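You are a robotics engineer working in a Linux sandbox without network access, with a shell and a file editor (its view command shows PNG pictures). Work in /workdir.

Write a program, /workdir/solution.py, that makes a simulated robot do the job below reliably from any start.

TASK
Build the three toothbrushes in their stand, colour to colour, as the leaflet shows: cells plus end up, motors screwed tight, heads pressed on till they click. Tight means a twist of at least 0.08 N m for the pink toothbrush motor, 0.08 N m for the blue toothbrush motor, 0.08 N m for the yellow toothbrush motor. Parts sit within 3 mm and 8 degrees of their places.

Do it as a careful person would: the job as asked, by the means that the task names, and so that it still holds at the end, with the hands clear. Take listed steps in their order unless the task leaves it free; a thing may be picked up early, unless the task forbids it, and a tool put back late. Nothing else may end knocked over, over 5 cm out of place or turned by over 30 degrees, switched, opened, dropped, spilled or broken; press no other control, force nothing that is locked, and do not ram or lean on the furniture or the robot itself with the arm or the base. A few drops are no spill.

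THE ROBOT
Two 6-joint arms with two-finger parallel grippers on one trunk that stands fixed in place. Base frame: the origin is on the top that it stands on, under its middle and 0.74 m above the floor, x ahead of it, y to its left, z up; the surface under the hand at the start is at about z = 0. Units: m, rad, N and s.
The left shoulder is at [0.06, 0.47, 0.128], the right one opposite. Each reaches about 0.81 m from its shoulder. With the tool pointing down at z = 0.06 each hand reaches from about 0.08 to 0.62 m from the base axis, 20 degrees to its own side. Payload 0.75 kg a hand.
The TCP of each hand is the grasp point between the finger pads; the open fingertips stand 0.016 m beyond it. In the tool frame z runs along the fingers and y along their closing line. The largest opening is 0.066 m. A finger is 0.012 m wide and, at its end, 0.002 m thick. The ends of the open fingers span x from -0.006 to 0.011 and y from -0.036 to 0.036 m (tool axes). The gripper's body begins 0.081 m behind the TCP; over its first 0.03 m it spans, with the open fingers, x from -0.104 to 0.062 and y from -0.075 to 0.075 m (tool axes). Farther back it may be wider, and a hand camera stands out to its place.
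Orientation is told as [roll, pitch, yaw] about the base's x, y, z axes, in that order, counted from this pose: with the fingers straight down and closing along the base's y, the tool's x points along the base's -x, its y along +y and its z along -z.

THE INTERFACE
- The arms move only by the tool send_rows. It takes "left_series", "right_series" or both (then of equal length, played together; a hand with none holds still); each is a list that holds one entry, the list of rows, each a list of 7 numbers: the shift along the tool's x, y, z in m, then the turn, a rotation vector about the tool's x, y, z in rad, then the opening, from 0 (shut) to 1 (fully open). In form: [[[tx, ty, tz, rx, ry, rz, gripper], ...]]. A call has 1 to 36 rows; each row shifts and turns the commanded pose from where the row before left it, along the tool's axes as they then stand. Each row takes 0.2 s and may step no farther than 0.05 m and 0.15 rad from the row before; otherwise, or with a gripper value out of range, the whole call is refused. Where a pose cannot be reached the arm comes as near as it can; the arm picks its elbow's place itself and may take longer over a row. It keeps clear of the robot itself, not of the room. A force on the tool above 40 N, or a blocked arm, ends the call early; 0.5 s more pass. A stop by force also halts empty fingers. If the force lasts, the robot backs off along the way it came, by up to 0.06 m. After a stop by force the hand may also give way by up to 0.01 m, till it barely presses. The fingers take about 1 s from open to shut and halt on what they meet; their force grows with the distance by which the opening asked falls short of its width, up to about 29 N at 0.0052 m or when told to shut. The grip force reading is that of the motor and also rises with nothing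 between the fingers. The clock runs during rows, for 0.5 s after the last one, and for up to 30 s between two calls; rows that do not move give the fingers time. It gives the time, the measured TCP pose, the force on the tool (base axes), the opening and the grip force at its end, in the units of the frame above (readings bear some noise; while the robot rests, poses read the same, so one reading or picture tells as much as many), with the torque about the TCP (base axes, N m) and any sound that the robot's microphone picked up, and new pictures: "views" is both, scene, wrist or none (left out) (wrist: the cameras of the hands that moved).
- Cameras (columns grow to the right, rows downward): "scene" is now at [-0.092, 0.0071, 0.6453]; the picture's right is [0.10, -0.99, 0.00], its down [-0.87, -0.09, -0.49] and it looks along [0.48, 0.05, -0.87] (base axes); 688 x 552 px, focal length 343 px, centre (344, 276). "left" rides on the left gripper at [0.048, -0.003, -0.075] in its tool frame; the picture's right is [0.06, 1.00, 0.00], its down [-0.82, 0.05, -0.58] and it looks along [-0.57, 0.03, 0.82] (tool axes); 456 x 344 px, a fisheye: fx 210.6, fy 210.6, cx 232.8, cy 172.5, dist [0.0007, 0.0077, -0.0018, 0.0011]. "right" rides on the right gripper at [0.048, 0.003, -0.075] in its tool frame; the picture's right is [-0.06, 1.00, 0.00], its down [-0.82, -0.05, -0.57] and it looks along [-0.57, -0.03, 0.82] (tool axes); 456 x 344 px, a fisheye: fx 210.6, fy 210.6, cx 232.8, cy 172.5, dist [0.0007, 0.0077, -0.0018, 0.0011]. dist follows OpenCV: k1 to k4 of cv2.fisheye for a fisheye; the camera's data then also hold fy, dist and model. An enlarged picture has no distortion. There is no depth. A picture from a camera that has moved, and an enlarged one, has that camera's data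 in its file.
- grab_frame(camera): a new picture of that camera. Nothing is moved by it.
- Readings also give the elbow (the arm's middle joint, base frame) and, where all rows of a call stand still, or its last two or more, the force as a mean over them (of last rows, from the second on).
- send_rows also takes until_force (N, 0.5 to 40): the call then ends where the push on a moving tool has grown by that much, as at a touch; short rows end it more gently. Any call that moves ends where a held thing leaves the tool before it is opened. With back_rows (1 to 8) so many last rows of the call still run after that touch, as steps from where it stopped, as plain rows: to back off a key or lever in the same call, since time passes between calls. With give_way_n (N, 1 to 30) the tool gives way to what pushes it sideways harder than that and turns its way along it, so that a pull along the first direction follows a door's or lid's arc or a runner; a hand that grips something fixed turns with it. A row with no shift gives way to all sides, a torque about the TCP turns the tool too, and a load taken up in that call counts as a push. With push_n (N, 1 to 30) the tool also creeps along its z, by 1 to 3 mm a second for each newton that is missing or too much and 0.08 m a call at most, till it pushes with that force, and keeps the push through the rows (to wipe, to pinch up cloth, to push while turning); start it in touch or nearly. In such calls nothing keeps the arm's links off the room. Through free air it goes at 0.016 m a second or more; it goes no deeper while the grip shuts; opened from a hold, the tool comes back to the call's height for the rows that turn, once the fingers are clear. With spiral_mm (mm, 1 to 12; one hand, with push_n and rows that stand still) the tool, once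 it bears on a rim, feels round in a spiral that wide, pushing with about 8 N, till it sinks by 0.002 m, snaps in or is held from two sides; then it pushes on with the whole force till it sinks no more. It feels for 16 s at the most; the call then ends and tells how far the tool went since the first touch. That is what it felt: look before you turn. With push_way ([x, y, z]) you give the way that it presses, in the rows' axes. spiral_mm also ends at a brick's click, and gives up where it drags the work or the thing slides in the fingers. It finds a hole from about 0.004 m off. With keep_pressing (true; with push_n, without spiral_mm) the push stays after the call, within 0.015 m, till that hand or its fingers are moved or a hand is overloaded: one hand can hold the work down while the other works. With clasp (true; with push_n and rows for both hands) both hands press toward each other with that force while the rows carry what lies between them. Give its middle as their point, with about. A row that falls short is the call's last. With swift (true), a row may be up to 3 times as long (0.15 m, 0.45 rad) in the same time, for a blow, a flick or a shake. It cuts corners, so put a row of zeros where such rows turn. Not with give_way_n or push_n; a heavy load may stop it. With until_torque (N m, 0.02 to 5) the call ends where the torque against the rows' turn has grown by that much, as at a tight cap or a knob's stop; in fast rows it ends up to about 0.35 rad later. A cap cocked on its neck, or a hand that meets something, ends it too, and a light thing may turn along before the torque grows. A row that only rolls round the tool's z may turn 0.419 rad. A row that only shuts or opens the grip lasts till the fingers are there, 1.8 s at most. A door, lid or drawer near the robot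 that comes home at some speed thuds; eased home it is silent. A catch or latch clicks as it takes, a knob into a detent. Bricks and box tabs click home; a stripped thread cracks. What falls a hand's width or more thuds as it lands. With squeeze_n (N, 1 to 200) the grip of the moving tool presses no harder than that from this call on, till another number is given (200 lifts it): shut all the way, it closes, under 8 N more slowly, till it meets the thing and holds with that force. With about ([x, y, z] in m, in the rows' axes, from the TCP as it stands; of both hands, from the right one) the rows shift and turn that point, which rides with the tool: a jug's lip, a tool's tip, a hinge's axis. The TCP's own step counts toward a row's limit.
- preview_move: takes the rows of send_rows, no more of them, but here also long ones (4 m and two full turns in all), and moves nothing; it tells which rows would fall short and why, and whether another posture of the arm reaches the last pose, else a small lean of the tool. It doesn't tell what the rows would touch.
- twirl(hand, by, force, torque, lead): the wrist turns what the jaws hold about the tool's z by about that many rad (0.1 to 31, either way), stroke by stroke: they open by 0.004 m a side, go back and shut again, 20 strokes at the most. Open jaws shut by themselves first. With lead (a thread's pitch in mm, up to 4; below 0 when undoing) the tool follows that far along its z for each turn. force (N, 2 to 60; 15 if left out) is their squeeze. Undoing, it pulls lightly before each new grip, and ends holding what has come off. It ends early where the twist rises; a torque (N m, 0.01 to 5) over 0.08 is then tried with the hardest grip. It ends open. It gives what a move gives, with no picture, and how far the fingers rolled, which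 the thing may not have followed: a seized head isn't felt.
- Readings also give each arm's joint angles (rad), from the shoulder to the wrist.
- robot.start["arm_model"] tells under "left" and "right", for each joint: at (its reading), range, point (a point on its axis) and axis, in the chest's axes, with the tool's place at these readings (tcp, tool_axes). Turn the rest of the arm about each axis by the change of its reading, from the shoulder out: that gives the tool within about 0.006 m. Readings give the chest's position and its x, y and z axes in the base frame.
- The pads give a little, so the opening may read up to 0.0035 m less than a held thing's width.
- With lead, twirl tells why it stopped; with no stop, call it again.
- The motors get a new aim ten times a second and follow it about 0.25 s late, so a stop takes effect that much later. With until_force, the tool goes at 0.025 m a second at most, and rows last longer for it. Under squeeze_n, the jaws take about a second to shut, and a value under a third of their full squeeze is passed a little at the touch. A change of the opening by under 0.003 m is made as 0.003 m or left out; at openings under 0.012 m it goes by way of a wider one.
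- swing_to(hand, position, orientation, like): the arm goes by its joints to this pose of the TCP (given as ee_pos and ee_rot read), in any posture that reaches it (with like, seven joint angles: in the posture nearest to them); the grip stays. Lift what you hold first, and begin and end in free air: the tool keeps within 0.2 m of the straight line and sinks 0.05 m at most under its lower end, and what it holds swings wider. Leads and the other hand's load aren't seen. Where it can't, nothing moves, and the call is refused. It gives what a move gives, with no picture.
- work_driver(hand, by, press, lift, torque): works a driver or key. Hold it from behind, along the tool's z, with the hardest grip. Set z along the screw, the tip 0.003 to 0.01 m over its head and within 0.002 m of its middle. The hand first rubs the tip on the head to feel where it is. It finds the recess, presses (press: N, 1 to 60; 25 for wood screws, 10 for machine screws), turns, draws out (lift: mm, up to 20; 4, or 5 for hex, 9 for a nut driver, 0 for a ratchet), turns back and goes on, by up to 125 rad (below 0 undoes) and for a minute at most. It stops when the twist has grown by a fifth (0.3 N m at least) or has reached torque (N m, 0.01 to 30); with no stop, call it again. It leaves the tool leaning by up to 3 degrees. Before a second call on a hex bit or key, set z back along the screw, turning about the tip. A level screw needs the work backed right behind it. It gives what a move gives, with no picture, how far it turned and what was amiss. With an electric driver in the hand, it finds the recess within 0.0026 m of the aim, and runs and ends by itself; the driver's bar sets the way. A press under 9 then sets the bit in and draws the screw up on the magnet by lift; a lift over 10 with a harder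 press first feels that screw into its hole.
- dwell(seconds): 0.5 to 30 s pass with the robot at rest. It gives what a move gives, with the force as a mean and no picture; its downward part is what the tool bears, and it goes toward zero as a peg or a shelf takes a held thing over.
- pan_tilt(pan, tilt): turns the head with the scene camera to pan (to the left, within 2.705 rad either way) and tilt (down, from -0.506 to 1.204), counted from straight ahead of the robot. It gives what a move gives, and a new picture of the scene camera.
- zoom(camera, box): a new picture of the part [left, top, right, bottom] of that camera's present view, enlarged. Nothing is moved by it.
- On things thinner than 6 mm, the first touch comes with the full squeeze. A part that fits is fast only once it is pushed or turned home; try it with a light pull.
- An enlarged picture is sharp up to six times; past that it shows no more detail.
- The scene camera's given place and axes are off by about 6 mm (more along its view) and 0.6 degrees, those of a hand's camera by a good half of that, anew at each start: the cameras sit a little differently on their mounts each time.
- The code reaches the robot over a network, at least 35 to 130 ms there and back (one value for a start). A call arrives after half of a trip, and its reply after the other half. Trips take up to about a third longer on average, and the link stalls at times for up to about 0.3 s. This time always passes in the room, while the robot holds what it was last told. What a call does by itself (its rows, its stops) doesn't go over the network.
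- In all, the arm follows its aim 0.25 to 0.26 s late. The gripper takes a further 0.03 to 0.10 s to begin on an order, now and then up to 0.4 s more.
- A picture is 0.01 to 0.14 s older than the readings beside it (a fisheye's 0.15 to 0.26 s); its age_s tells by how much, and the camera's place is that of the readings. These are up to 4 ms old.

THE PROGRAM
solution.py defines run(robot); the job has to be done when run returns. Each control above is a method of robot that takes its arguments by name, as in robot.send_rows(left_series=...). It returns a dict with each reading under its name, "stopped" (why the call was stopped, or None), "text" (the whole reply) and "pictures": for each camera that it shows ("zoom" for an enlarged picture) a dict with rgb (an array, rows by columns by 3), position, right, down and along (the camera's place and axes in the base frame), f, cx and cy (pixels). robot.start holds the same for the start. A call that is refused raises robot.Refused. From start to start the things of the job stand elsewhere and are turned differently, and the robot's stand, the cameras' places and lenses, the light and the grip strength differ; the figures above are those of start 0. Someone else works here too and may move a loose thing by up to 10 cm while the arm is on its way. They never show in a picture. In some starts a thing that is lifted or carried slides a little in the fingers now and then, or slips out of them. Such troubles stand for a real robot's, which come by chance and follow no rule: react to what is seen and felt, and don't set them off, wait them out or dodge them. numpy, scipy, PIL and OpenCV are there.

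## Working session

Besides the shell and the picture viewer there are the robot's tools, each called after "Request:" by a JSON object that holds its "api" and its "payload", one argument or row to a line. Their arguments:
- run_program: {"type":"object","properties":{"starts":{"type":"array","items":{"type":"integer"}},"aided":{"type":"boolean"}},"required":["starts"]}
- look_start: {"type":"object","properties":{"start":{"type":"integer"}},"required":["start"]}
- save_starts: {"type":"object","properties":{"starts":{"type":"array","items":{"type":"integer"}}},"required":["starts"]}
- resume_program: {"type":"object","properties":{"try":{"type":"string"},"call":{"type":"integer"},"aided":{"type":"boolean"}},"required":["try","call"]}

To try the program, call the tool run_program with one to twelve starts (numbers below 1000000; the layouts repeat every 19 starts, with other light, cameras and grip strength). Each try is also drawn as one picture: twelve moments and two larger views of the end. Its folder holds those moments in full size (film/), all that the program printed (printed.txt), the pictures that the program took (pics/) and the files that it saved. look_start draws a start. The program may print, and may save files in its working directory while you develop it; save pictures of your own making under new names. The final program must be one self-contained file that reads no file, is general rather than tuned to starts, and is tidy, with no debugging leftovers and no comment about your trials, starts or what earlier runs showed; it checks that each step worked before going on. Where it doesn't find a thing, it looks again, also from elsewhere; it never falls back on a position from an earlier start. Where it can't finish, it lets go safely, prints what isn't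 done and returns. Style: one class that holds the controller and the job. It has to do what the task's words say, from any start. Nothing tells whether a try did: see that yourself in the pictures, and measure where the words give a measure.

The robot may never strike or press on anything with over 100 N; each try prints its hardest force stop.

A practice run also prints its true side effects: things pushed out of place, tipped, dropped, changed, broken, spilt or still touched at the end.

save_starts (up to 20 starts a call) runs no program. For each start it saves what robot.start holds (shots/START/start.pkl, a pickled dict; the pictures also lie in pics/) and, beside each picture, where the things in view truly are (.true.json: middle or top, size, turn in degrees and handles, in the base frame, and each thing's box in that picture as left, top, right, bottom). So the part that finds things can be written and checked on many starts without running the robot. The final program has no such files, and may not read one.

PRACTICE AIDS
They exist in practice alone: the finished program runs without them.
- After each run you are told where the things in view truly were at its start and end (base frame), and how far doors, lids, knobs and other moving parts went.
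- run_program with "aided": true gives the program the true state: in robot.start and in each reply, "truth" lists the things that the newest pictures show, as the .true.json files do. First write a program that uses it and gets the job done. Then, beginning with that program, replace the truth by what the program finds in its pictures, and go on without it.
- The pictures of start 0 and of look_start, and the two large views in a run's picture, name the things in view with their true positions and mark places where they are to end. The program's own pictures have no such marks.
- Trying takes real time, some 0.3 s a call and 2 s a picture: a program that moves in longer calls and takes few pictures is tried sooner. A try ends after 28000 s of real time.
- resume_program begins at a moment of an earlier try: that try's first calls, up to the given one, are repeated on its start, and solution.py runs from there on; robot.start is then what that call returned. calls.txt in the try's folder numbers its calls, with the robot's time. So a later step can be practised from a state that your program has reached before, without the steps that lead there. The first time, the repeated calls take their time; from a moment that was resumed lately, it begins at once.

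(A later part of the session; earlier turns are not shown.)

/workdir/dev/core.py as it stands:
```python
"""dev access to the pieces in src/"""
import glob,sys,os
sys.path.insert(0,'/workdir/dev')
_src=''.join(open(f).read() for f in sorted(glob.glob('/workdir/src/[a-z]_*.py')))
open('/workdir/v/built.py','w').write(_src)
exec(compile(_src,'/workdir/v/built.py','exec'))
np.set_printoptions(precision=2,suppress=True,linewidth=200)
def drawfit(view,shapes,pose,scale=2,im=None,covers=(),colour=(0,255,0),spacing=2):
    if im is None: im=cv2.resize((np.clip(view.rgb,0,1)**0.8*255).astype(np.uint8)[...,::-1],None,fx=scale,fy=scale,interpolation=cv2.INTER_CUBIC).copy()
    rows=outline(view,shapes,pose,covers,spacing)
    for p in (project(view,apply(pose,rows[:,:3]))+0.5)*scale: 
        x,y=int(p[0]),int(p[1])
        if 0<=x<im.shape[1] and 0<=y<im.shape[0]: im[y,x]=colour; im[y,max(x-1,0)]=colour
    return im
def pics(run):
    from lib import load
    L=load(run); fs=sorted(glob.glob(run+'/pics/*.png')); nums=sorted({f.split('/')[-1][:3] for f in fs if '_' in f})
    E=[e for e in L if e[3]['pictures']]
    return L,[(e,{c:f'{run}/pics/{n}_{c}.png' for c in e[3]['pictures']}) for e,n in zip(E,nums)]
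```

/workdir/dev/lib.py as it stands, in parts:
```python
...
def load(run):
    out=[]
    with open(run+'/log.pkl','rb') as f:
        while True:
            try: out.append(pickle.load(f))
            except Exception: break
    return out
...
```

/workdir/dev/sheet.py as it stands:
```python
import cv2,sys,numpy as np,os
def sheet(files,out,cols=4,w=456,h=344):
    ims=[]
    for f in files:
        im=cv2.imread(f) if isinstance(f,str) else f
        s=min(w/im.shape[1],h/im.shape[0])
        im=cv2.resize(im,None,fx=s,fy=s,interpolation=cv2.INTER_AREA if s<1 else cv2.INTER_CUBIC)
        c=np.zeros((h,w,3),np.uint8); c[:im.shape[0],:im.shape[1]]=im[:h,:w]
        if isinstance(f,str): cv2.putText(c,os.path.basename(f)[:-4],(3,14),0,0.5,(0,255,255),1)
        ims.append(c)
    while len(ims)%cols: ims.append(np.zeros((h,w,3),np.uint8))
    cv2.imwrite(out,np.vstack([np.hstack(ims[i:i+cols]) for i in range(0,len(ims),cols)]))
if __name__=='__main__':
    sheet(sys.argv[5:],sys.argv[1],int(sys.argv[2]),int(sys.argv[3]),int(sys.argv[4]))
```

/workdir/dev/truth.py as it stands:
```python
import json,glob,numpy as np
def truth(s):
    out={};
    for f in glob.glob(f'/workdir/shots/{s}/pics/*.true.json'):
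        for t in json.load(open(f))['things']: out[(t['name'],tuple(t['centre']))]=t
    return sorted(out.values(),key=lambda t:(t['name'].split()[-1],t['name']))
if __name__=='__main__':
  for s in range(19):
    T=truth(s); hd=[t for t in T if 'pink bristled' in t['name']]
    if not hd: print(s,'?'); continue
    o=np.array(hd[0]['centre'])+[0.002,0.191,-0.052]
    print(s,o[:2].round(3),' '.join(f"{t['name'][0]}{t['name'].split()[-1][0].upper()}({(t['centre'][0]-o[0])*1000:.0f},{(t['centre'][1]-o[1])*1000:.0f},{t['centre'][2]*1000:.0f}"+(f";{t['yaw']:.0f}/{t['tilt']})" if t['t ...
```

```bash
cd /workdir; grep -E "GRIP|load" runs/011_start6/trace.txt | cut -c1-200; echo; grep -E "pushed|twirled|truth|PLAN|STOP| at " runs/011_start15/trace.txt | cut -c1-420; echo; grep -E "pushed" runs/011_start2/trace.txt | cut -c1-500; python3 - <<'E'
import sys; sys.path.insert(0,'dev')
from lib import *
L=load('runs/011_start2')
for e in L:
    if e[1]=='twirl' or 'push_n' in e[2]:
        print(e[0],e[1],{k:v for k,v in e[2].items() if 'series' not in k}); t=e[3]['text']; print('   ',[l for l in t.split('\n') if not l.startswith(('left','right_','chest','head'))][:12])
E
```

```text
  20.0 #21 GRIP ang=0 o=[23.  22.3]
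  20.0 #23 load part=pink handle hits=241 share=0.612 d=[ -0.2   0.8   0.   23.2   3.  250.5] pic=2
  35.0 #37 GRIP ang=15 o=[23.  22.3]
  35.0 #39 load part=pink handle hits=252 share=0.612 d=[  -0.3    0.7    0.    20.     0.9 -280.3] pic=4
  50.5 #52 GRIP ang=30 o=[22.3 21.4]
  50.5 #54 load part=pink handle hits=233 share=0.607 d=[  0.2   0.2   0.1  -4.6  -3.9 -23.6] pic=6
  65.5 #66 GRIP ang=45 o=[23.1 22.3]
  65.5 #68 load part=pink handle hits=207 share=0.549 d=[ -0.2   1.    1.1  -2.2  -5.5 -11.1] pic=8
  82.6 #82 GRIP ang=-15 o=[22.1 21.3]
  82.6 #84 load part=pink handle hits=180 share=0.549 d=[-0.   0.5  0.3  2.3 -5.6  8.7] pic=10
 101.2 #98 GRIP ang=90 o=[23.1 22.3]
 101.2 #100 load part=pink handle hits=359 share=0.886 d=[  0.1   0.3   0.6   6.3   3.2 -14.7] pic=12
 117.2 #114 GRIP ang=75 o=[22.2 21.4]
 117.2 #116 load part=pink handle hits=327 share=0.78 d=[ -0.1   0.2  -0.4  12.1  -1.  -14.1] pic=14
 133.6 #129 GRIP ang=7 o=[22.8 22. ]
 133.6 #131 load part=pink handle hits=254 share=0.658 d=[  1.    0.1  -0.2  11.6   3.5 143.5] pic=16
 149.2 #144 GRIP ang=-7 o=[22.8 22.1]
 149.2 #146 load part=pink handle hits=295 share=0.709 d=[-0.7  0.4 -0.6 -4.2 -0.9 -3.5] pic=18

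   7.5 #10 PLAN part=yellow handle arm=left lean=0 cost=0.715
  14.4 #16 at d=[-0.3  0.5 -1.   1.2  0.5 -9.1]
  40.4 #24 pushed z=25.9 d=[  0.6   0.4 -27.1 -31.4 -16.   74.8] F=[ 3.5 -8.4 14.2] op=20.8 x={'stopped': None, "left joints allow a turn about the tool's z of": [2.967, -3.142], 'the left tool went since the first touch': [-0.0008, 0.0023, -0.0003]}
  44.3 #33 truth t=[[0.0, -62.0, 61.0, -92.0, 0]]
  44.3 #33 PLAN part=dry cell arm=left lean=0 cost=0.497
  51.7 #39 at d=[-0.8  1.6 -0.9  8.6  2.6  1.3]
  80.8 #49 pushed z=55.1 d=[  1.9  -2.8 -43.9 -29.4 -22.1  17.6] F=[ 2.7 -3.8 11.2] op=12.5 x={'stopped': None, "left joints allow a turn about the tool's z of": [3.665, -2.443], 'the left tool went since the first touch': [0.0005, -0.0013, -0.0014]}
  84.8 #58 truth t=[[0.0, -62.0, 82.0, -56.0, 0]]
  84.8 #58 PLAN part=yellow motor arm=left lean=-36 cost=2.51
  95.2 #64 at d=[-0.3 -0.8 -0.3  1.1  1.3 -0.6]
 125.0 #74 pushed z=93 d=[  1.9  -5.2  -6.  -32.2  -4.   -8.7] F=[-4.2  5.5 11.8] op=23 x={'stopped': None, "left joints allow a turn about the tool's z of": [2.618, -3.491], 'the left tool went since the first touch': [0.0011, -0.0024, -0.0008]}
 129.4 #83 truth t=[[0.0, -62.0, 135.0, -61.0, 0]]

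  41.0 #26 pushed z=24.6 d=[  1.    0.4 -28.4   6.6  -1.6  -6.4] F=[-0.8 -3.2  8.7] op=20.7 x={'stopped': None, "right joints allow a turn about the tool's z of": [2.967, -2.967], 'the right tool went since the first touch': [0.0, -0.0003, -0.0005]}
  83.5 #49 pushed z=57.3 d=[  1.3   1.5 -41.7   2.3  -7.2 -18.6] F=[-0.1 -5.2  9.6] op=12.6 x={'stopped': None, "right joints allow a turn about the tool's z of": [2.793, -3.142], 'the right tool went since the first touch': [-0.0006, 0.0009, 0.0003]}
 121.2 #72 pushed z=93.3 d=[ -0.   -0.4  -5.7   1.5  -5.  -18.1] F=[-1.3 -3.5  5.1] op=23.8 x={'stopped': None, "right joints allow a turn about the tool's z of": [3.491, -2.443], 'the right tool went since the first touch': [0.0, -0.0017, -0.0007]}
 267.1 #112 pushed z=147 d=[ -0.    2.2 -26.8  31.1  -7.3 -23.3] F=[1.3 0.7 5.3] op=16.5 x={'stopped': None, "right joints allow a turn about the tool's z of": [1.92, -4.014], 'the right tool went since the first touch': [-0.0005, -0.0007, -0.0003]}
 312.1 #139 pushed z=170 d=[  0.    3.6  -3.1  37.9 -12.9 -16. ] F=[ 0.5 -1.9  9.2] op=9.8 x={'stopped': None, "right joints allow a turn about the tool's z of": [4.538, -1.571], 'the right tool went since the first touch': [-0.0018, 0.0033, -0.0002]}
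26 send_rows {'push_n': 8, 'push_way': [0.004273029645205016, 0.001310127163109008, 0.9999900123423572], 'spiral_mm': 3}
    ['t: 41.0', "right joints allow a turn about the tool's z of: [2.967, -2.967]", 'the right tool went since the first touch: [0.0, -0.0003, -0.0005]']
49 send_rows {'push_n': 6, 'push_way': [-0.018090719369607, -0.0077633064652423926, 0.9998062096953674], 'spiral_mm': 3}
    ['t: 83.5', "right joints allow a turn about the tool's z of: [2.793, -3.142]", 'the right tool went since the first touch: [-0.0006, 0.0009, 0.0003]']
72 send_rows {'push_n': 8, 'push_way': [-0.20045052780584877, 0.008746771311613794, 0.9796647793474964], 'spiral_mm': 3}
    ['t: 121.2', "right joints allow a turn about the tool's z of: [3.491, -2.443]", 'the right tool went since the first touch: [0.0, -0.0017, -0.0007]']
88 twirl {'hand': 'right', 'by': 6.3, 'force': 15, 'torque': 0.1, 'lead': 2}
    ['t: 168.9', 'fingers rolled: 6.301', 'strokes: 5']
90 twirl {'hand': 'right', 'by': 6.3, 'force': 15, 'torque': 0.1, 'lead': 2}
    ['t: 196.3', 'fingers rolled: 6.301', 'strokes: 3']
92 twirl {'hand': 'right', 'by': 6.3, 'force': 15, 'torque': 0.1, 'lead': 2}
    ['t: 223.7', 'fingers rolled: 6.301', 'strokes: 3']
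112 send_rows {'push_n': 4, 'push_way': [0.014993908727498489, -0.010517122150797021, 0.999832272355087], 'spiral_mm': 3}
    ['t: 267.1', "right joints allow a turn about the tool's z of: [1.92, -4.014]", 'the right tool went since the first touch: [-0.0005, -0.0007, -0.0003]']
139 send_rows {'push_n': 25, 'push_way': [-0.5933401892800864, -5.6837475710223205e-05, 0.8049518100821768], 'spiral_mm': 3}
    ['t: 312.1', "right joints allow a turn about the tool's z of: [4.538, -1.571]", 'the right tool went since the first touch: [-0.0018, 0.0033, -0.0002]']
```

```bash
cd /workdir; ls runs/011_start2/*.jpg | tail -6; python3 dev/sheet.py v/a.jpg 2 600 600 runs/011_start2/f023_load.jpg runs/011_start2/f024_refit.jpg runs/011_start2/f025_load.jpg runs/011_start2/f026_refit.jpg; python3 dev/truth.py
```

```text
runs/011_start2/f021_refit.jpg
runs/011_start2/f022_refit.jpg
runs/011_start2/f023_load.jpg
runs/011_start2/f024_refit.jpg
runs/011_start2/f025_load.jpg
runs/011_start2/f026_refit.jpg
0 [0.231 0.02 ] tC(-28,159,39) tC(-30,191,39) tC(23,235,39) bH(117,381,12;-138/90) pH(60,191,49) yH(19,162,49) bM(54,68,26;148/90) pM(120,-260,12;32/99) yM(36,-200,26;-168/90) bR(-4,119,18) pR(-42,-166,18) yR(-60,-247,18)
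1 [0.181 0.07 ] tC(-125,36,7;-89/90) tC(-8,198,39) tC(-18,310,7;1/90) bH(146,245,35) pH(60,191,49) yH(59,78,49) bM(70,-93,27;-151/90) pM(80,-292,21;-137/77) yM(84,-42,27;-144/90) bR(-48,-224,18) pR(-89,-78,18) yR(105,-238,4)
2 [ 0.181 -0.03 ] tC(-67,-26,39) tC(-91,195,39) tC(-79,288,25) bH(125,286,35) pH(14,186,49) yH(63,-42,49) bM(73,-111,27;150/90) pM(97,-251,27;49/90) yM(60,-191,55) bR(38,-232,18) pR(-65,99,18) yR(56,-306,4;118/180)
3 [0.231 0.02 ] tC(-81,-57,39) tC(8,202,39) tC(-54,279,39) bH(147,269,35) pH(74,92,49) yH(58,35,49) bM(76,-27,27;84/90) pM(-49,-211,27;-130/90) yM(85,-162,27;-133/90) bR(6,-286,8;4/90) pR(-94,-168,18) yR(-68,-266,18)
4 [ 0.181 -0.03 ] tC(-78,60,39) tC(37,257,39) tC(-83,292,25) bH(124,283,35) pH(60,191,49) yH(75,-1,49) bM(60,-135,55) pM(-143,-242,12;38/99) yM(74,-209,27;-149/90) bR(-89,-191,18) pR(-90,-52,18) yR(-38,-215,18)
5 [ 0.181 -0.03 ] tC(-92,-84,39) tC(5,196,39) tC(-67,261,39) bH(160,258,35) pH(62,85,49) yH(60,135,49) bM(32,-139,26;172/90) pM(-85,-185,27;-159/90) yM(60,-191,55) bR(-105,-240,4) pR(-123,-93,4) yR(-64,-227,18)
6 [ 0.181 -0.03 ] tC(-54,36,39) tC(-104,199,25) tC(-13,278,39) bH(117,243,35) pH(22,207,49) yH(27,124,49) bM(49,-36,27;167/90) pM(60,-247,55) yM(33,-188,26;147/90) bR(-108,-194,4) pR(-109,16,8;-98/90) yR(-115,-246,4;146/180)
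7 [0.181 0.02 ] tC(-92,118,39) tC(-7,220,39) tC(-108,242,25) bH(117,324,35) pH(60,191,49) yH(60,135,49) bM(73,-75,27;145/90) pM(48,-273,26;165/99) yM(58,-164,27;-111/90) bR(-56,-260,18) pR(-82,-157,18) yR(112,-258,4;-25/180)
8 [ 0.181 -0.03 ] tC(-121,-128,7;-84/90) tC(6,166,39) tC(-51,292,25) bH(131,252,35) pH(15,212,49) yH(64,4,49) bM(60,-135,55) pM(70,-307,12;-96/99) yM(60,-191,55) bR(-9,-278,18) pR(-146,-172,4) yR(-107,-237,8;-90/90)
9 [0.181 0.02 ] tC(-63,146,39) tC(-102,203,25) tC(-100,292,25) bH(144,268,12;78/90) pH(19,138,49) yH(64,2,49) bM(70,-99,27;-171/90) pM(88,-239,25;124/98) yM(60,-191,55) bR(62,-291,4) pR(-150,-168,4) yR(-91,-226,18)
10 [ 0.181 -0.03 ] tC(-57,158,39) tC(-30,191,39) tC(-8,233,39) bH(128,273,35) pH(60,191,49) yH(60,40,49) bM(57,-25,27;-128/90) pM(-163,-220,12;18/99) yM(66,-97,27;-153/90) bR(-3,-294,4) pR(-126,140,4) yR(-88,-270,18)
11 [ 0.181 -0.03 ] tC(-124,-12,7;-83/90) tC(-30,191,39) tC(-1,258,39) bH(66,335,12;-1/90) pH(66,56,49) yH(22,200,49) bM(83,-23,27;-89/90) pM(60,-247,55) yM(60,-191,55) bR(122,-268,4;-71/180) pR(-160,-168,4) yR(-25,-289,4)
12 [ 0.181 -0.03 ] tC(-75,-154,39) tC(-69,197,39) tC(-37,309,7;0/90) bH(120,244,35) pH(19,201,49) yH(81,-91,49) bM(73,-10,26;171/90) pM(67,-297,20;-115/111) yM(73,-175,26;-127/90) bR(-60,-191,18) pR(-109,-110,4) yR(-117,-237,4;-151/180)
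13 [0.231 0.02 ] tC(-54,113,39) tC(-23,209,39) tC(-122,236,7;87/90) bH(134,298,35) pH(82,87,49) yH(13,178,49) bM(34,-179,26;-179/90) pM(76,-275,26;76/90) yM(82,-83,26;-144/90) bR(-38,-211,18) pR(-83,11,18) yR(-3,-292,4)
14 [ 0.181 -0.03 ] tC(-83,92,39) tC(3,170,39) tC(-84,203,39) bH(83,365,12;162/90) pH(67,18,49) yH(81,163,49) bM(60,-135,55) pM(150,-282,12;168/99) yM(82,-183,27;-102/90) bR(-12,-294,4) pR(-69,127,18) yR(-91,-239,18)
15 [0.281 0.07 ] tC(-60,12,39) tC(-94,206,39) tC(-109,257,25) bH(158,294,12;87/90) pH(60,191,49) yH(75,-30,49) bM(60,-135,55) pM(74,-262,26;157/90) yM(60,-191,55) bR(-36,-196,18) pR(-55,139,18) yR(-94,-273,18)
16 [ 0.181 -0.03 ] tC(-81,3,39) tC(-42,218,39) tC(-93,238,39) bH(72,325,35) pH(63,55,49) yH(31,133,49) bM(68,-83,26;4/90) pM(178,-236,13;-177/90) yM(60,-191,55) bR(-60,-191,18) pR(-65,123,18) yR(-38,-255,18)
17 [ 0.181 -0.03 ] tC(-58,34,39) tC(-2,161,39) tC(-44,216,39) bH(109,289,35) pH(65,87,49) yH(23,216,49) bM(60,-43,27;146/90) pM(90,-300,11;-118/98) yM(64,-113,26;-108/90) bR(-84,-206,18) pR(-157,-154,4) yR(109,-266,8;-83/90)
18 [ 0.181 -0.03 ] tC(-59,109,39) tC(-93,235,39) tC(-103,281,25) bH(89,261,49) pH(65,54,49) yH(27,177,49) bM(74,-59,27;-131/90) pM(62,-298,15;-126/85) yM(60,-191,55) bR(61,-227,18) pR(-134,-94,4) yR(-108,-185,4)
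```

View /workdir/v/a.jpg

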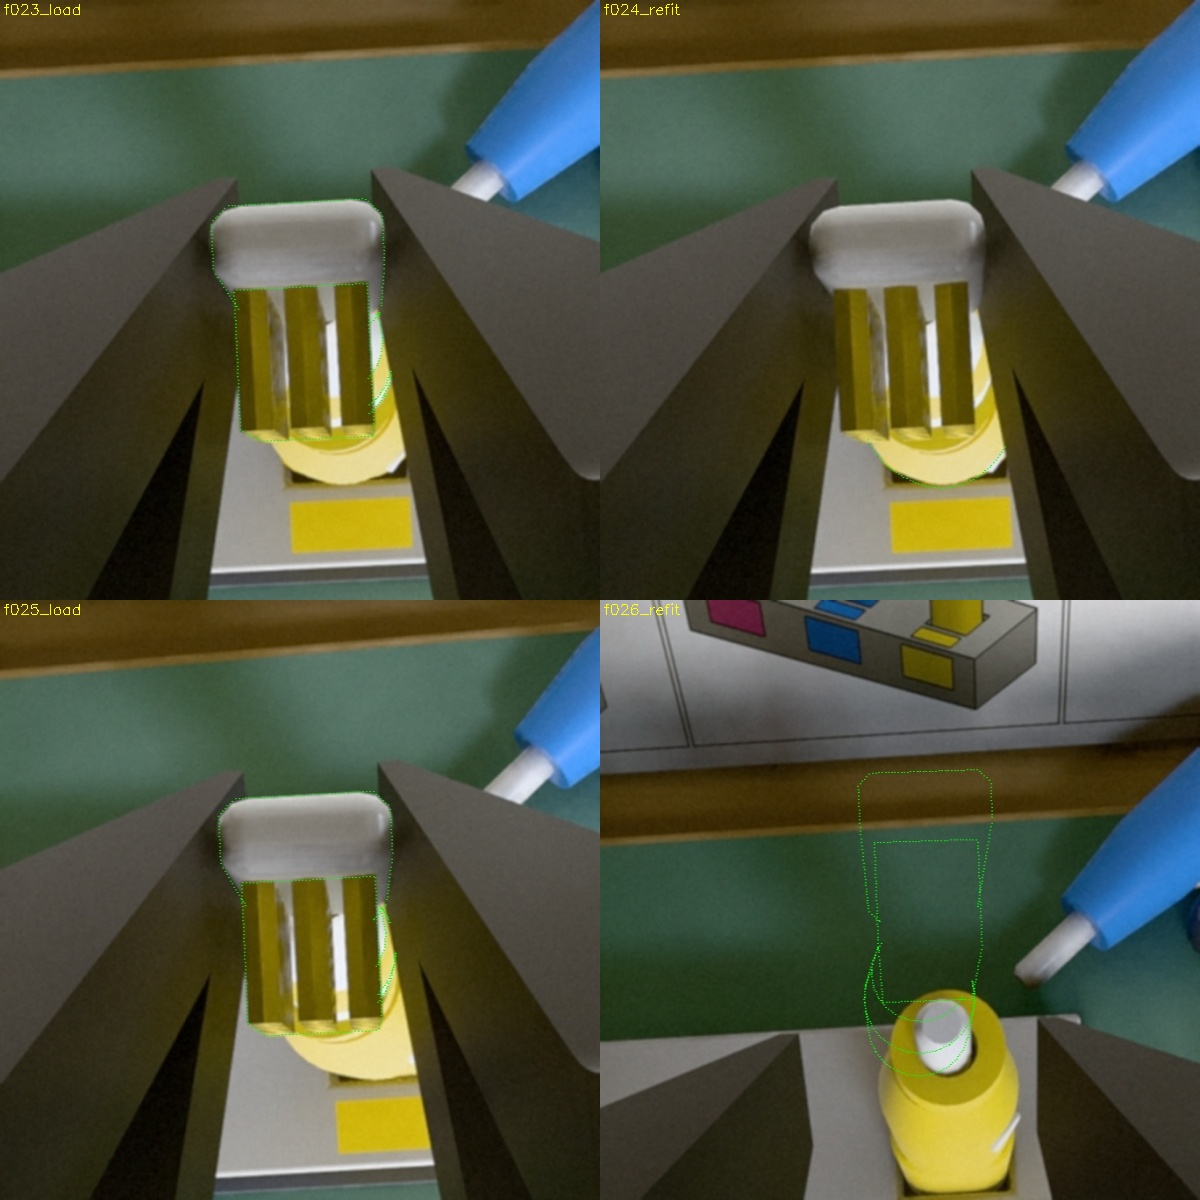

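View /workdir/start0/pics/000_scene.png

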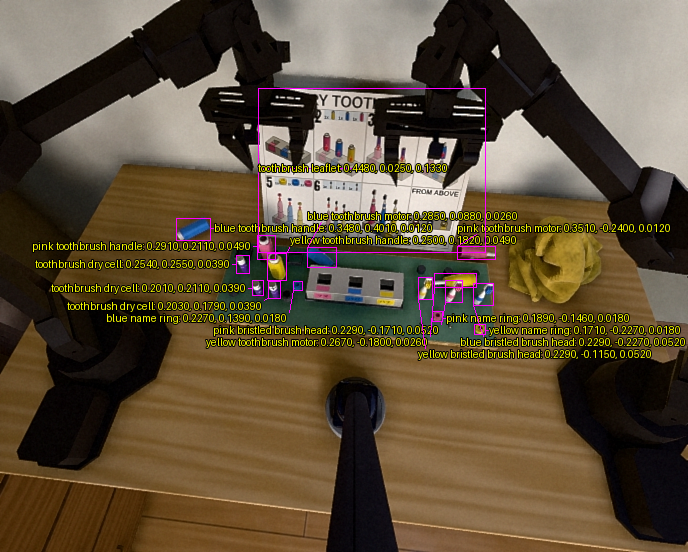

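```bash
cd /workdir; python3 - <<'E'
import sys; sys.path.insert(0,'dev')
from lib import *
L=load('runs/011_start6'); last=None
for e in L:
    r=e[3]
    if 'left_ee_rot' in r: last=r
    if e[1]=='grab_frame':
        for t in r.get('truth',[]):
            if t['name']=='pink toothbrush handle': print(e[0],t['yaw'],t['tilt'],np.round(np.array(t['centre'])*1000),'tool',np.degrees(last['left_ee_rot']).round(1),'op',last['left_opening'], 'rel',round((np.degrees(last['left_ee_rot'][2])-t['yaw'])%180,1))
L=load('runs/011_start2')
for e in L:
    if e[0] in(35,58,81,89,91,93,121,136,141,148):
        for t in e[3].get('truth',[]):
            if t['name'].startswith('yellow') : print(e[0],{k:v for k,v in t.items() if k!='box'})
E
```

```text
2 17.0 0 [203. 177.  49.] tool [ 1.   0.7 -0.3] op 0.066 rel 162.7
5 17.0 0 [203. 177.  49.] tool [ 1.   0.7 -0.3] op 0.066 rel 162.7
8 17.0 0 [203. 177.  49.] tool [  0.2   0.7 -28.7] op 0.066 rel 134.3
10 17.0 0 [203. 177.  49.] tool [  0.2   0.7 -28.7] op 0.066 rel 134.3
12 17.0 0 [203. 177.  49.] tool [  0.2   0.7 -70.2] op 0.04 rel 92.8
22 16.0 1 [202. 177.  56.] tool [ -0.3   0.2 -69.5] op 0.0223 rel 94.5
28 17.0 0 [202. 176.  49.] tool [  0.4  -0.2 -68.9] op 0.0403 rel 94.1
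38 17.0 2 [200. 176.  54.] tool [ -0.5   0.8 -71.2] op 0.0223 rel 91.8
44 17.0 0 [201. 175.  49.] tool [  0.2  -0.4 -40.8] op 0.0403 rel 122.2
53 17.0 0 [200. 174.  55.] tool [  0.    0.4 -40.3] op 0.0214 rel 122.7
59 17.0 0 [201. 174.  49.] tool [  0.1  -0.5 -24.5] op 0.0404 rel 138.5
67 17.0 1 [200. 174.  57.] tool [  0.1   0.6 -24.9] op 0.0223 rel 138.1
73 16.0 0 [202. 172.  49.] tool [ -0.2   0.6 -84.9] op 0.0402 rel 79.1
83 16.0 1 [201. 169.  59.] tool [ -0.1  -0.1 -86.4] op 0.0212 rel 77.6
89 18.0 0 [202. 167.  49.] tool [-0.1 -0.3 17.5] op 0.0402 rel 179.5
99 18.0 1 [201. 169.  58.] tool [ 0.5  0.2 20.9] op 0.0223 rel 2.9
105 18.0 0 [204. 166.  49.] tool [0.8 0.3 6.7] op 0.0403 rel 168.7
115 18.0 1 [201. 164.  56.] tool [-0.1  0.2  5.3] op 0.0214 rel 167.3
121 18.0 0 [204. 166.  49.] tool [  0.1   0.5 -61.6] op 0.0404 rel 100.4
130 18.0 1 [203. 167.  54.] tool [ -0.3   0.5 -61.5] op 0.022 rel 100.5
136 18.0 0 [204. 166.  49.] tool [  0.2   0.  -84.1] op 0.04 rel 77.9
145 18.0 1 [204. 166.  53.] tool [ -0.3   0.2 -76.2] op 0.0221 rel 85.8
35 {'name': 'yellow toothbrush handle', 'centre': [0.182, -0.092, 0.061], 'size': [0.026, 0.023, 0.07], 'yaw': -86.0, 'tilt': 0, 'foot_top_z': [0.026, 0.096]}
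35 {'name': 'yellow name ring', 'centre': [0.237, -0.336, 0.004], 'size': [0.018, 0.018, 0.008], 'yaw': 118.0, 'tilt': 180, 'foot_top_z': [0.0, 0.008]}
35 {'name': 'yellow toothbrush motor', 'centre': [0.241, -0.221, 0.055], 'size': [0.025, 0.025, 0.082], 'yaw': -90.0, 'tilt': 0, 'foot_top_z': [0.014, 0.096]}
35 {'name': 'yellow bristled brush head', 'centre': [0.179, -0.165, 0.052], 'size': [0.014, 0.018, 0.075], 'yaw': -90.0, 'tilt': 0, 'foot_top_z': [0.014, 0.089]}
58 {'name': 'yellow toothbrush handle', 'centre': [0.182, -0.092, 0.061], 'size': [0.026, 0.023, 0.07], 'yaw': -91.0, 'tilt': 0, 'foot_top_z': [0.026, 0.096]}
58 {'name': 'yellow name ring', 'centre': [0.237, -0.336, 0.004], 'size': [0.018, 0.018, 0.008], 'yaw': 118.0, 'tilt': 180, 'foot_top_z': [0.0, 0.008]}
58 {'name': 'yellow toothbrush motor', 'centre': [0.241, -0.221, 0.055], 'size': [0.025, 0.025, 0.082], 'yaw': -90.0, 'tilt': 0, 'foot_top_z': [0.014, 0.096]}
58 {'name': 'yellow bristled brush head', 'centre': [0.179, -0.165, 0.052], 'size': [0.014, 0.018, 0.075], 'yaw': -90.0, 'tilt': 0, 'foot_top_z': [0.014, 0.089]}
81 {'name': 'yellow toothbrush handle', 'centre': [0.182, -0.092, 0.061], 'size': [0.026, 0.023, 0.07], 'yaw': -90.0, 'tilt': 0, 'foot_top_z': [0.026, 0.096]}
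81 {'name': 'yellow name ring', 'centre': [0.237, -0.336, 0.004], 'size': [0.018, 0.018, 0.008], 'yaw': 118.0, 'tilt': 180, 'foot_top_z': [0.0, 0.008]}
81 {'name': 'yellow toothbrush motor', 'centre': [0.182, -0.092, 0.135], 'size': [0.025, 0.025, 0.082], 'yaw': -46.0, 'tilt': 0, 'foot_top_z': [0.094, 0.176]}
81 {'name': 'yellow bristled brush head', 'centre': [0.179, -0.165, 0.052], 'size': [0.014, 0.018, 0.075], 'yaw': -90.0, 'tilt': 0, 'foot_top_z': [0.014, 0.089]}
89 {'name': 'yellow toothbrush handle', 'centre': [0.182, -0.092, 0.061], 'size': [0.026, 0.023, 0.07], 'yaw': -94.0, 'tilt': 0, 'foot_top_z': [0.026, 0.096]}
89 {'name': 'yellow name ring', 'centre': [0.237, -0.336, 0.004], 'size': [0.018, 0.018, 0.008], 'yaw': 118.0, 'tilt': 180, 'foot_top_z': [0.0, 0.008]}
89 {'name': 'yellow toothbrush motor', 'centre': [0.182, -0.092, 0.133], 'size': [0.025, 0.025, 0.082], 'yaw': -43.0, 'tilt': 0, 'foot_top_z': [0.092, 0.174]}
89 {'name': 'yellow bristled brush head', 'centre': [0.179, -0.165, 0.052], 'size': [0.014, 0.018, 0.075], 'yaw': -90.0, 'tilt': 0, 'foot_top_z': [0.014, 0.089]}
91 {'name': 'yellow toothbrush handle', 'centre': [0.182, -0.091, 0.061], 'size': [0.026, 0.023, 0.07], 'yaw': -93.0, 'tilt': 0, 'foot_top_z': [0.026, 0.096]}
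91 {'name': 'yellow name ring', 'centre': [0.237, -0.336, 0.004], 'size': [0.018, 0.018, 0.008], 'yaw': 118.0, 'tilt': 180, 'foot_top_z': [0.0, 0.008]}
91 {'name': 'yellow toothbrush motor', 'centre': [0.182, -0.091, 0.131], 'size': [0.025, 0.025, 0.082], 'yaw': -40.0, 'tilt': 0, 'foot_top_z': [0.09, 0.172]}
91 {'name': 'yellow bristled brush head', 'centre': [0.179, -0.165, 0.052], 'size': [0.014, 0.018, 0.075], 'yaw': -90.0, 'tilt': 0, 'foot_top_z': [0.014, 0.089]}
93 {'name': 'yellow toothbrush handle', 'centre': [0.182, -0.091, 0.061], 'size': [0.026, 0.023, 0.07], 'yaw': -93.0, 'tilt': 0, 'foot_top_z': [0.026, 0.096]}
93 {'name': 'yellow name ring', 'centre': [0.237, -0.336, 0.004], 'size': [0.018, 0.018, 0.008], 'yaw': 118.0, 'tilt': 180, 'foot_top_z': [0.0, 0.008]}
93 {'name': 'yellow toothbrush motor', 'centre': [0.182, -0.092, 0.129], 'size': [0.025, 0.025, 0.082], 'yaw': -39.0, 'tilt': 0, 'foot_top_z': [0.088, 0.17]}
93 {'name': 'yellow bristled brush head', 'centre': [0.179, -0.165, 0.052], 'size': [0.014, 0.018, 0.075], 'yaw': -90.0, 'tilt': 0, 'foot_top_z': [0.014, 0.089]}
121 {'name': 'yellow toothbrush handle', 'centre': [0.182, -0.091, 0.061], 'size': [0.026, 0.023, 0.07], 'yaw': -90.0, 'tilt': 0, 'foot_top_z': [0.026, 0.096]}
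121 {'name': 'yellow name ring', 'centre': [0.182, -0.09, 0.152], 'size': [0.018, 0.018, 0.008], 'yaw': 59.0, 'tilt': 180, 'foot_top_z': [0.148, 0.156]}
121 {'name': 'yellow toothbrush motor', 'centre': [0.182, -0.091, 0.129], 'size': [0.025, 0.025, 0.082], 'yaw': -37.0, 'tilt': 0, 'foot_top_z': [0.088, 0.17]}
121 {'name': 'yellow bristled brush head', 'centre': [0.179, -0.165, 0.052], 'size': [0.014, 0.018, 0.075], 'yaw': -90.0, 'tilt': 0, 'foot_top_z': [0.014, 0.089]}
136 {'name': 'yellow toothbrush handle', 'centre': [0.182, -0.091, 0.061], 'size': [0.026, 0.023, 0.07], 'yaw': -90.0, 'tilt': 0, 'foot_top_z': [0.026, 0.096]}
136 {'name': 'yellow name ring', 'centre': [0.182, -0.09, 0.152], 'size': [0.018, 0.018, 0.008], 'yaw': 59.0, 'tilt': 180, 'foot_top_z': [0.148, 0.156]}
136 {'name': 'yellow toothbrush motor', 'centre': [0.182, -0.091, 0.129], 'size': [0.025, 0.025, 0.082], 'yaw': -37.0, 'tilt': 0, 'foot_top_z': [0.088, 0.17]}
136 {'name': 'yellow bristled brush head', 'centre': [0.181, -0.091, 0.217], 'size': [0.014, 0.018, 0.075], 'yaw': -90.0, 'tilt': 0, 'foot_top_z': [0.179, 0.255]}
141 {'name': 'yellow toothbrush handle', 'centre': [0.182, -0.09, 0.061], 'size': [0.026, 0.023, 0.07], 'yaw': -90.0, 'tilt': 3, 'foot_top_z': [0.026, 0.097]}
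141 {'name': 'yellow name ring', 'centre': [0.182, -0.085, 0.152], 'size': [0.018, 0.018, 0.008], 'yaw': 59.0, 'tilt': 177, 'foot_top_z': [0.148, 0.157]}
141 {'name': 'yellow toothbrush motor', 'centre': [0.182, -0.087, 0.129], 'size': [0.025, 0.025, 0.082], 'yaw': -37.0, 'tilt': 3, 'foot_top_z': [0.088, 0.171]}
141 {'name': 'yellow bristled brush head', 'centre': [0.179, -0.089, 0.207], 'size': [0.014, 0.018, 0.075], 'yaw': -90.0, 'tilt': 2, 'foot_top_z': [0.17, 0.245]}
148 {'name': 'yellow toothbrush handle', 'centre': [0.182, -0.092, 0.061], 'size': [0.026, 0.023, 0.07], 'yaw': -90.0, 'tilt': 0, 'foot_top_z': [0.026, 0.096]}
148 {'name': 'yellow name ring', 'centre': [0.182, -0.092, 0.152], 'size': [0.018, 0.018, 0.008], 'yaw': 58.0, 'tilt': 180, 'foot_top_z': [0.148, 0.156]}
148 {'name': 'yellow toothbrush motor', 'centre': [0.182, -0.092, 0.129], 'size': [0.025, 0.025, 0.082], 'yaw': -37.0, 'tilt': 0, 'foot_top_z': [0.088, 0.17]}
148 {'name': 'yellow bristled brush head', 'centre': [0.089, -0.096, 0.017], 'size': [0.014, 0.018, 0.075], 'yaw': -104.0, 'tilt': 101, 'foot_top_z': [0.0, 0.034]}
```

```bash
cd /workdir; cat > dev/m1.py <<'E'
import sys,pickle,glob; import numpy as np
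np.set_printoptions(precision=1,suppress=True,linewidth=200)
def mv(run):
    out=[]
    with open(run+'/moves.pkl','rb') as f:
        while True:
            try: out.append(pickle.load(f))
            except Exception: break
    return out
if __name__=='__main__':
  for run in sorted(glob.glob('runs/011*')):
    M=mv(run); 
    for name in('left','right'):
        R=[m for m in M if m[0]==name and not m[6] and not m[8] and m[3] is not None]
        if len(R)<10: continue
        e=np.array([m[3]-m[2] for m in R]); d=np.array([m[2]-m[1] for m in R]); w=np.array([m[4] for m in R]); L=np.array([m[7] for m in R])
        print(run,name,len(R))
        for j in range(6):
            ok=(abs(d[:,j])>0.006)&(np.sign(d[:,j])==w[:,j])
            l=np.pad(L,((0,0),(1,1)))[:,j]
            A=np.column_stack([w[ok,j],np.ones(ok.sum()),l[ok],w[ok,j]*abs(l[ok])])
            c=np.linalg.lstsq(A,e[ok,j],rcond=1e-4)[0]; res=e[ok,j]-A@c
            c2=np.linalg.lstsq(A[:,:2],e[ok,j],rcond=None)[0]
            print('  j',j,'n',ok.sum(),'play,off,load,play*load',(c*1000).round(2),'rms',(res.std()*1000).round(2),'| simple',(c2*1000).round(2),((e[ok,j]-A[:,:2]@c2).std()*1000).round(2),'load',l.min().round(2),l.max().round(2))
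E
python3 dev/m1.py; python3 - <<'E'
import sys; sys.path.insert(0,'/workdir/dev')
from m1 import *
M=mv('/workdir/runs/011_start6'); pa=None
for m in M[30:62]:
    if m[3] is None: continue
    print(m[5], 'dAim',(m[3]-pa)*1000 if pa is not None else '', 'dq',(m[2]-m[1])*1000,'err',(m[3]-m[2])*1000); pa=m[3]
E
```

```text
runs/011_start15 left 35
  j 0 n 10 play,off,load,play*load [ 3.1 -0.4  0.   0. ] rms 1.31 | simple [ 3.1 -0.4] 1.31 load 0.0 0.0
  j 1 n 20 play,off,load,play*load [ 2.2  2.2 -3.1  1.8] rms 3.1 | simple [ 13.6 -19.8] 6.23 load 3.67 9.58
  j 2 n 28 play,off,load,play*load [ 77.  -60.7  13.3 -18.4] rms 6.85 | simple [ 7.  -9.7] 7.88 load 3.38 4.06
  j 3 n 9 play,off,load,play*load [  3.    2.2 -10.3  -7.8] rms 6.64 | simple [2.1 3. ] 6.92 load -0.37 0.07
  j 4 n 26 play,off,load,play*load [ 3.5  1.1 -7.5 -1.9] rms 4.88 | simple [3.4 0.5] 5.04 load -0.04 0.47
  j 5 n 22 play,off,load,play*load [ 1.2 -1.6  0.   0. ] rms 7.44 | simple [ 1.2 -1.6] 7.44 load 0.0 0.0
runs/011_start2 right 62
  j 0 n 22 play,off,load,play*load [ 1.7 -0.7  0.   0. ] rms 3.09 | simple [ 1.7 -0.7] 3.09 load 0.0 0.0
  j 1 n 38 play,off,load,play*load [ 2.4 -0.4 -2.9  1.8] rms 5.4 | simple [ 12.3 -16.1] 6.41 load 2.66 6.8
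  j 2 n 43 play,off,load,play*load [-0.9  6.4 -4.3  2.8] rms 5.24 | simple [ 9.1 -8.7] 5.35 load 2.61 3.76
  j 3 n 22 play,off,load,play*load [  1.2   1.3 -20.1  -3.3] rms 3.63 | simple [ 1.  -2.6] 5.64 load -0.0 0.55
  j 4 n 44 play,off,load,play*load [ 3.5 -0.   6.5  0.4] rms 4.15 | simple [ 3.5 -0.4] 4.19 load -0.23 0.02
  j 5 n 31 play,off,load,play*load [ 2.6 -0.5  0.   0. ] rms 3.86 | simple [ 2.6 -0.5] 3.86 load 0.0 0.0
runs/011_start6 left 68
  j 0 n 26 play,off,load,play*load [ 1.1 -0.2  0.   0. ] rms 2.01 | simple [ 1.1 -0.2] 2.01 load 0.0 0.0
  j 1 n 44 play,off,load,play*load [-17.3 -25.2   2.8   5.9] rms 2.37 | simple [ 10.5 -11.6] 2.5 load 3.66 4.9
  j 2 n 40 play,off,load,play*load [ 6.2 14.9 -6.7  0.1] rms 2.47 | simple [ 7.1 -7.7] 2.56 load 3.23 3.71
  j 3 n 20 play,off,load,play*load [   4.1    1.1   51.  -537.2] rms 1.57 | simple [1.9 0.8] 1.85 load -0.01 0.01
  j 4 n 46 play,off,load,play*load [   4.2    2.3  341.  -157.5] rms 2.88 | simple [2.8 0.3] 3.25 load -0.01 0.0
  j 5 n 34 play,off,load,play*load [0.8 0.  0.  0. ] rms 3.6 | simple [0.8 0. ] 3.6 load 0.0 0.0
6 dAim  dq [ -3.  -70.2 -77.2   2.6 146.2   1.7] err [ -0.8 -21.5 -15.8  -0.1   1.7  -0.3]
7 dAim [  9.8  -2.6  -2.3 -15.7  -6.7 290.8] dq [  8.3  -3.4  -7.1 -15.2  -3.  283.7] err [  0.8 -20.7 -11.1  -0.6  -2.    6.7]
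6 dAim [ -14.2   93.4   97.4   18.2 -144.5  -31.9] dq [  -9.7   73.1   86.4   12.6 -145.7  -23.8] err [-3.8 -0.4 -0.1  5.  -0.8 -1.4]
1 dAim [0. 0. 0. 0. 0. 0.] dq [-2.1  1.9  4.1  5.1 -0.6 -3.6] err [-1.7 -2.3 -4.3 -0.1 -0.2  2.3]
1 dAim [0. 0. 0. 0. 0. 0.] dq [-0.1  0.6 -0.3 -0.  -0.2 -0.1] err [-0.9 -2.2 -5.2 -1.9  1.9  4. ]
3 dAim [  6.6 -37.9 -21.1  -4.5  27.1   2.1] dq [  4.3 -17.1 -12.8  -5.4  27.2   8.2] err [  1.3 -23.3 -13.2  -1.    1.7  -2.3]
1 dAim [ -7.4  36.   18.8   5.7 -29.2 -13. ] dq [ -2.5  12.9   4.3   4.4 -20.2 -14.7] err [-3.7 -0.1  1.3  0.3 -7.4 -0.5]
1 dAim [0. 0. 0. 0. 0. 0.] dq [-3.4  1.4  4.   3.4 -6.4 -7.1] err [-0.3 -1.5 -2.7 -3.1 -1.   6.6]
6 dAim [  5.2 -91.8 -92.4  -9.4 153.8  12.2] dq [  3.  -71.1 -79.2 -10.6 148.5  13.7] err [  1.9 -22.1 -15.9  -2.    4.3   5. ]
13 dAim [   14.8    29.8    -9.5    -4.6     2.5 -1032.1] dq [   15.     10.5   -10.6    -4.      6.7 -1023.5] err [  1.7  -2.8 -14.7  -2.6   0.2  -3.5]
5 dAim [  -8.9   64.2   92.4    9.9 -155.5  -27.6] dq [  -6.2   63.9   75.3    6.2 -150.9  -28.1] err [-1.  -2.4  2.3  1.2 -4.4 -2.9]
1 dAim [ 8.5  0.3  6.  -6.3  6.6  5.6] dq [ 7.1  0.2  6.3 -2.5 -0.9 -0.7] err [ 0.4 -2.3  2.1 -2.6  3.1  3.3]
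1 dAim [-9.8  0.1 -0.2  6.3  1.9  1.3] dq [-7.7  0.9  0.8  2.   7.5  2.4] err [-1.7 -3.1  1.1  1.7 -2.6  2.2]
1 dAim [0. 0. 0. 0. 0. 0.] dq [-4.7  0.7  8.   2.8 -6.7  0.9] err [ 2.9 -3.8 -6.9 -1.1  4.1  1.3]
1 dAim [0. 0. 0. 0. 0. 0.] dq [ 1.1 -0.4  0.5 -2.1 -0.8  2.2] err [ 1.8 -3.4 -7.5  1.   4.9 -0.9]
3 dAim [  9.1 -35.  -22.   -5.8  14.5  -6. ] dq [  7.8 -18.5 -13.   -2.8  15.5  -6.8] err [  3.1 -19.9 -16.5  -2.1   4.   -0.1]
1 dAim [ -6.8  41.1  14.    6.3 -19.1   6.7] dq [ -0.7  21.1  -1.3   1.1 -14.1   3.7] err [-3.   0.1 -1.2  3.1 -1.1  2.9]
1 dAim [0. 0. 0. 0. 0. 0.] dq [-2.9  4.5  2.7  2.9  0.2  1.7] err [-0.1 -4.4 -3.9  0.2 -1.3  1.2]
6 dAim [  4.3 -94.5 -91.3  -5.4 157.2  -6.7] dq [  1.6 -75.3 -79.1  -0.7 152.2   0.8] err [  2.6 -23.5 -16.1  -4.5   3.7  -6.3]
20 dAim [  -9.9   29.5   -8.9   -8.2  -10.5 1812. ] dq [  -8.     5.2   -8.3  -11.2   -9.3 1800. ] err [  0.7   0.8 -16.6  -1.5   2.5   5.7]
6 dAim [   0.5   68.4   92.1   14.4 -142.    56.3] dq [   2.1   70.1   78.6   15.  -142.3   58.4] err [-0.9 -0.9 -3.2 -2.1  2.8  3.6]
1 dAim [ -1.6 -25.7   2.4 -10.6   0.3  -7.1] dq [ -1.3  -4.3   1.3 -10.2   1.3  -3.3] err [ -1.2 -22.3  -2.1  -2.6   1.9  -0.2]
1 dAim [-0.3 26.6  1.2  9.6 -0.9  6.2] dq [-0.2  7.2  0.3  6.1 -0.  -1.3] err [-1.2 -2.9 -1.2  0.9  1.   7.4]
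1 dAim [0. 0. 0. 0. 0. 0.] dq [-1.2  1.5  3.1  1.2 -3.5  8.1] err [ 0.  -4.4 -4.3 -0.3  4.6 -0.8]
1 dAim [0. 0. 0. 0. 0. 0.] dq [-1.2  0.1 -0.1  2.3  0.2 -2.3] err [ 1.1 -5.1 -4.2 -2.6  4.9  1.4]
3 dAim [  5.6 -38.8 -20.1  -6.7  24.8  -2.3] dq [  5.5 -20.6  -9.4  -6.8  28.6   1. ] err [  0.9 -23.1 -15.   -2.4   1.2  -2.1]
1 dAim [ -9.1  38.1  18.1   6.9 -30.9  -4.8] dq [ -4.6  10.7   9.9   2.4 -33.5  -3.8] err [-3.6  4.2 -6.8  2.1  3.8 -3.1]
1 dAim [0. 0. 0. 0. 0. 0.] dq [-0.4  3.4  1.   0.8 -0.3  0.2] err [-3.3  0.8 -7.7  1.3  4.1 -3.4]
6 dAim [  5.8 -87.1 -97.9  -6.1 164.3  -0.7] dq [ -1.  -66.  -86.4  -2.  157.4  -6.5] err [  3.5 -20.3 -19.2  -2.8  11.    2.4]
7 dAim [   5.6   29.    -8.    -6.1   -0.4 -241. ] dq [   4.7   12.1  -13.5   -3.6   10.9 -238. ] err [  4.4  -3.4 -13.6  -5.2  -0.3  -0.6]
5 dAim [  -9.    61.3   98.2    9.1 -164.4  -30.4] dq [  -4.3   60.8   84.4    3.2 -162.2  -29.8] err [-0.3 -2.9  0.2  0.7 -2.5 -1.2]
1 dAim [ 6.5  0.5  2.8  0.9  9.  -0.6] dq [ 4.3 -0.2  8.7  0.4 -0.9 -0.9] err [ 1.9 -2.2 -5.7  1.2  7.4 -0.9]
```

```bash
cd /workdir; cat dev/s7.py dev/s8.py dev/s9.py | cut -c1-200; ls runs; head -30 runs/009_start2/calls.txt | cut -c1-200
```

```text
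from core import *
import pickle
from scipy.optimize import least_squares
def plot(series,w=1500,h=150):
    im=np.full((h,w,3),255,np.uint8); lo=min(s.min() for s,c in series); hi=max(s.max() for s,c in series)
    for s,c in series:
        P=np.column_stack([np.linspace(5,w-5,len(s)),h-5-(s-lo)/(hi-lo)*(h-10)]).astype(np.int32); cv2.polylines(im,[P],False,c,1,cv2.LINE_AA)
        for p in P: cv2.circle(im,tuple(map(int,p)),2,c,-1)
    cv2.putText(im,f'{(hi-lo)*1000:.0f}',(2,12),0,0.5,(0,0,0)); return im
def play(u,q0,lag,b):
    return np.clip(q0,u-b-lag,u-b+lag)
for run in ('15','12'):
    D=pickle.load(open(f'runs/010_start{run}/D.pkl','rb'))
    for h in('left','right'):
        d=[x for x in D if x[0]==h]; U=np.array([x[2] for x in d]); Q=np.array([x[3] for x in d]); dw=np.array([x[1] for x in d])==1
        print(run,h,'creep',np.sqrt((np.diff(Q,axis=0)[dw[1:]]**2).mean(0))*1000)
        out=[]
        for j in range(6):
            r=least_squares(lambda x:(play(U[1:,j],Q[:-1,j],*x/1000)-Q[1:,j])[~dw[1:]]*1000,[2,1000*np.mean(U[:,j]-Q[:,j])]); out.append([*r.x,np.sqrt((r.fun**2).mean())])
        print(np.array(out).T)
        if run=='15' and h=='left': cv2.imwrite('v/b.png',np.vstack([plot([(U[:,j],(0,0,255)),(Q[:,j],(255,0,0))]) for j in range(6)]))
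from core import *
from lib import load
import pickle
from scipy.optimize import least_squares
np.set_printoptions(precision=1)
def play(u,q0,lag,b): return np.clip(q0,u-b-lag,u-b+lag)
for run in ('15','12'):
    D=pickle.load(open(f'runs/010_start{run}/D.pkl','rb')); L=load(f'runs/010_start{run}')
    for h in('left','right'):
        d=[x for x in D if x[0]==h]; U=np.array([x[2] for x in d]); Q=np.array([x[3] for x in d]); dw=np.array([x[1] for x in d])==1
        E=[e for e in L if e[1]=='dwell' or (e[1]=='send_rows' and len(list(e[2].values())[0][0])==1)]; E=E[:80] if h=='left' else E[80:]
        J=np.array([e[3][h+'_joint angles'] for e in E])[:,JOINTS]; P=np.array([e[3][h+'_ee_pos'] for e in E]); W=np.array([e[3][h+'_ee_rot'] for e in E])
        print(run,h,'ik-read mean',(Q-J).mean(0)*1000,'sd',(Q-J).std(0)*1000,'creep',np.sqrt((np.diff(J,axis=0)[dw[1:]]**2).mean(0))*1000,np.sqrt((np.diff(P,axis=0)[dw[1:]]**2).mean(0))*1000)
        out=[]
        for j in range(6):
            r=least_squares(lambda x:(play(U[1:,j],J[:-1,j],*x/1000)-J[1:,j])[~dw[1:]]*1000,[2,1000*np.mean(U[:,j]-J[:,j])]); out.append([*r.x,np.sqrt((r.fun**2).mean())])
        print(np.array(out).T)
        if run=='15' and h=='left':
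            for i in range(36,58): print(int(dw[i]),(U[i]-U[36])*1000,(J[i]-U[36])*1000,(P[i]-P[36])*1000,(W[i]-W[36])*1000)
from core import *
import pickle
from sheet import sheet
ims=[]
for p,T,op in pickle.load(open('runs/010_start15/G.pkl','rb')):
    v=make_view(p,np.ones(3),told_pose(p)); im=(v.rgb**0.5*255).astype(np.uint8)[...,::-1].copy()
    for b in hand_balls(op):
        c=apply(T,b[:3]); cv2.circle(im,tuple(project(v,c).astype(int).tolist()),int(b[3]*v.f/((c-v.pose[:3,3])@v.pose[:3,2])),(0,255,0),1)
    ims.append(im)
sheet(ims,'v/a.png',2,800,642)
002_start15
003_start0
004_start0
005_start0
006_start0
006_start15
006_start2
007_start0
007_start1
007_start12
007_start15
007_start7
008_start0
008_start12
008_start15
009_start15
009_start2
010_start12
010_start15
011_start15
011_start2
011_start6
1 0.9 s swing_to
2 0.9 s grab_frame
3 1.0 s zoom
4 1.9 s swing_to
5 2.0 s grab_frame
6 2.1 s zoom
7 4.8 s send_rows
8 4.9 s grab_frame
9 7.3 s send_rows
10 7.4 s grab_frame
11 10.1 s send_rows
12 10.2 s grab_frame
13 10.3 s zoom
14 11.2 s send_rows
15 12.8 s send_rows
16 13.6 s send_rows
17 14.4 s send_rows
18 15.2 s send_rows
19 16.4 s send_rows
20 18.1 s send_rows
21 20.1 s send_rows
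22 20.1 s grab_frame
23 20.2 s zoom
24 21.1 s send_rows
25 21.9 s send_rows
26 22.7 s send_rows
27 23.5 s send_rows
28 23.6 s grab_frame
29 23.7 s zoom
30 24.5 s send_rows
```

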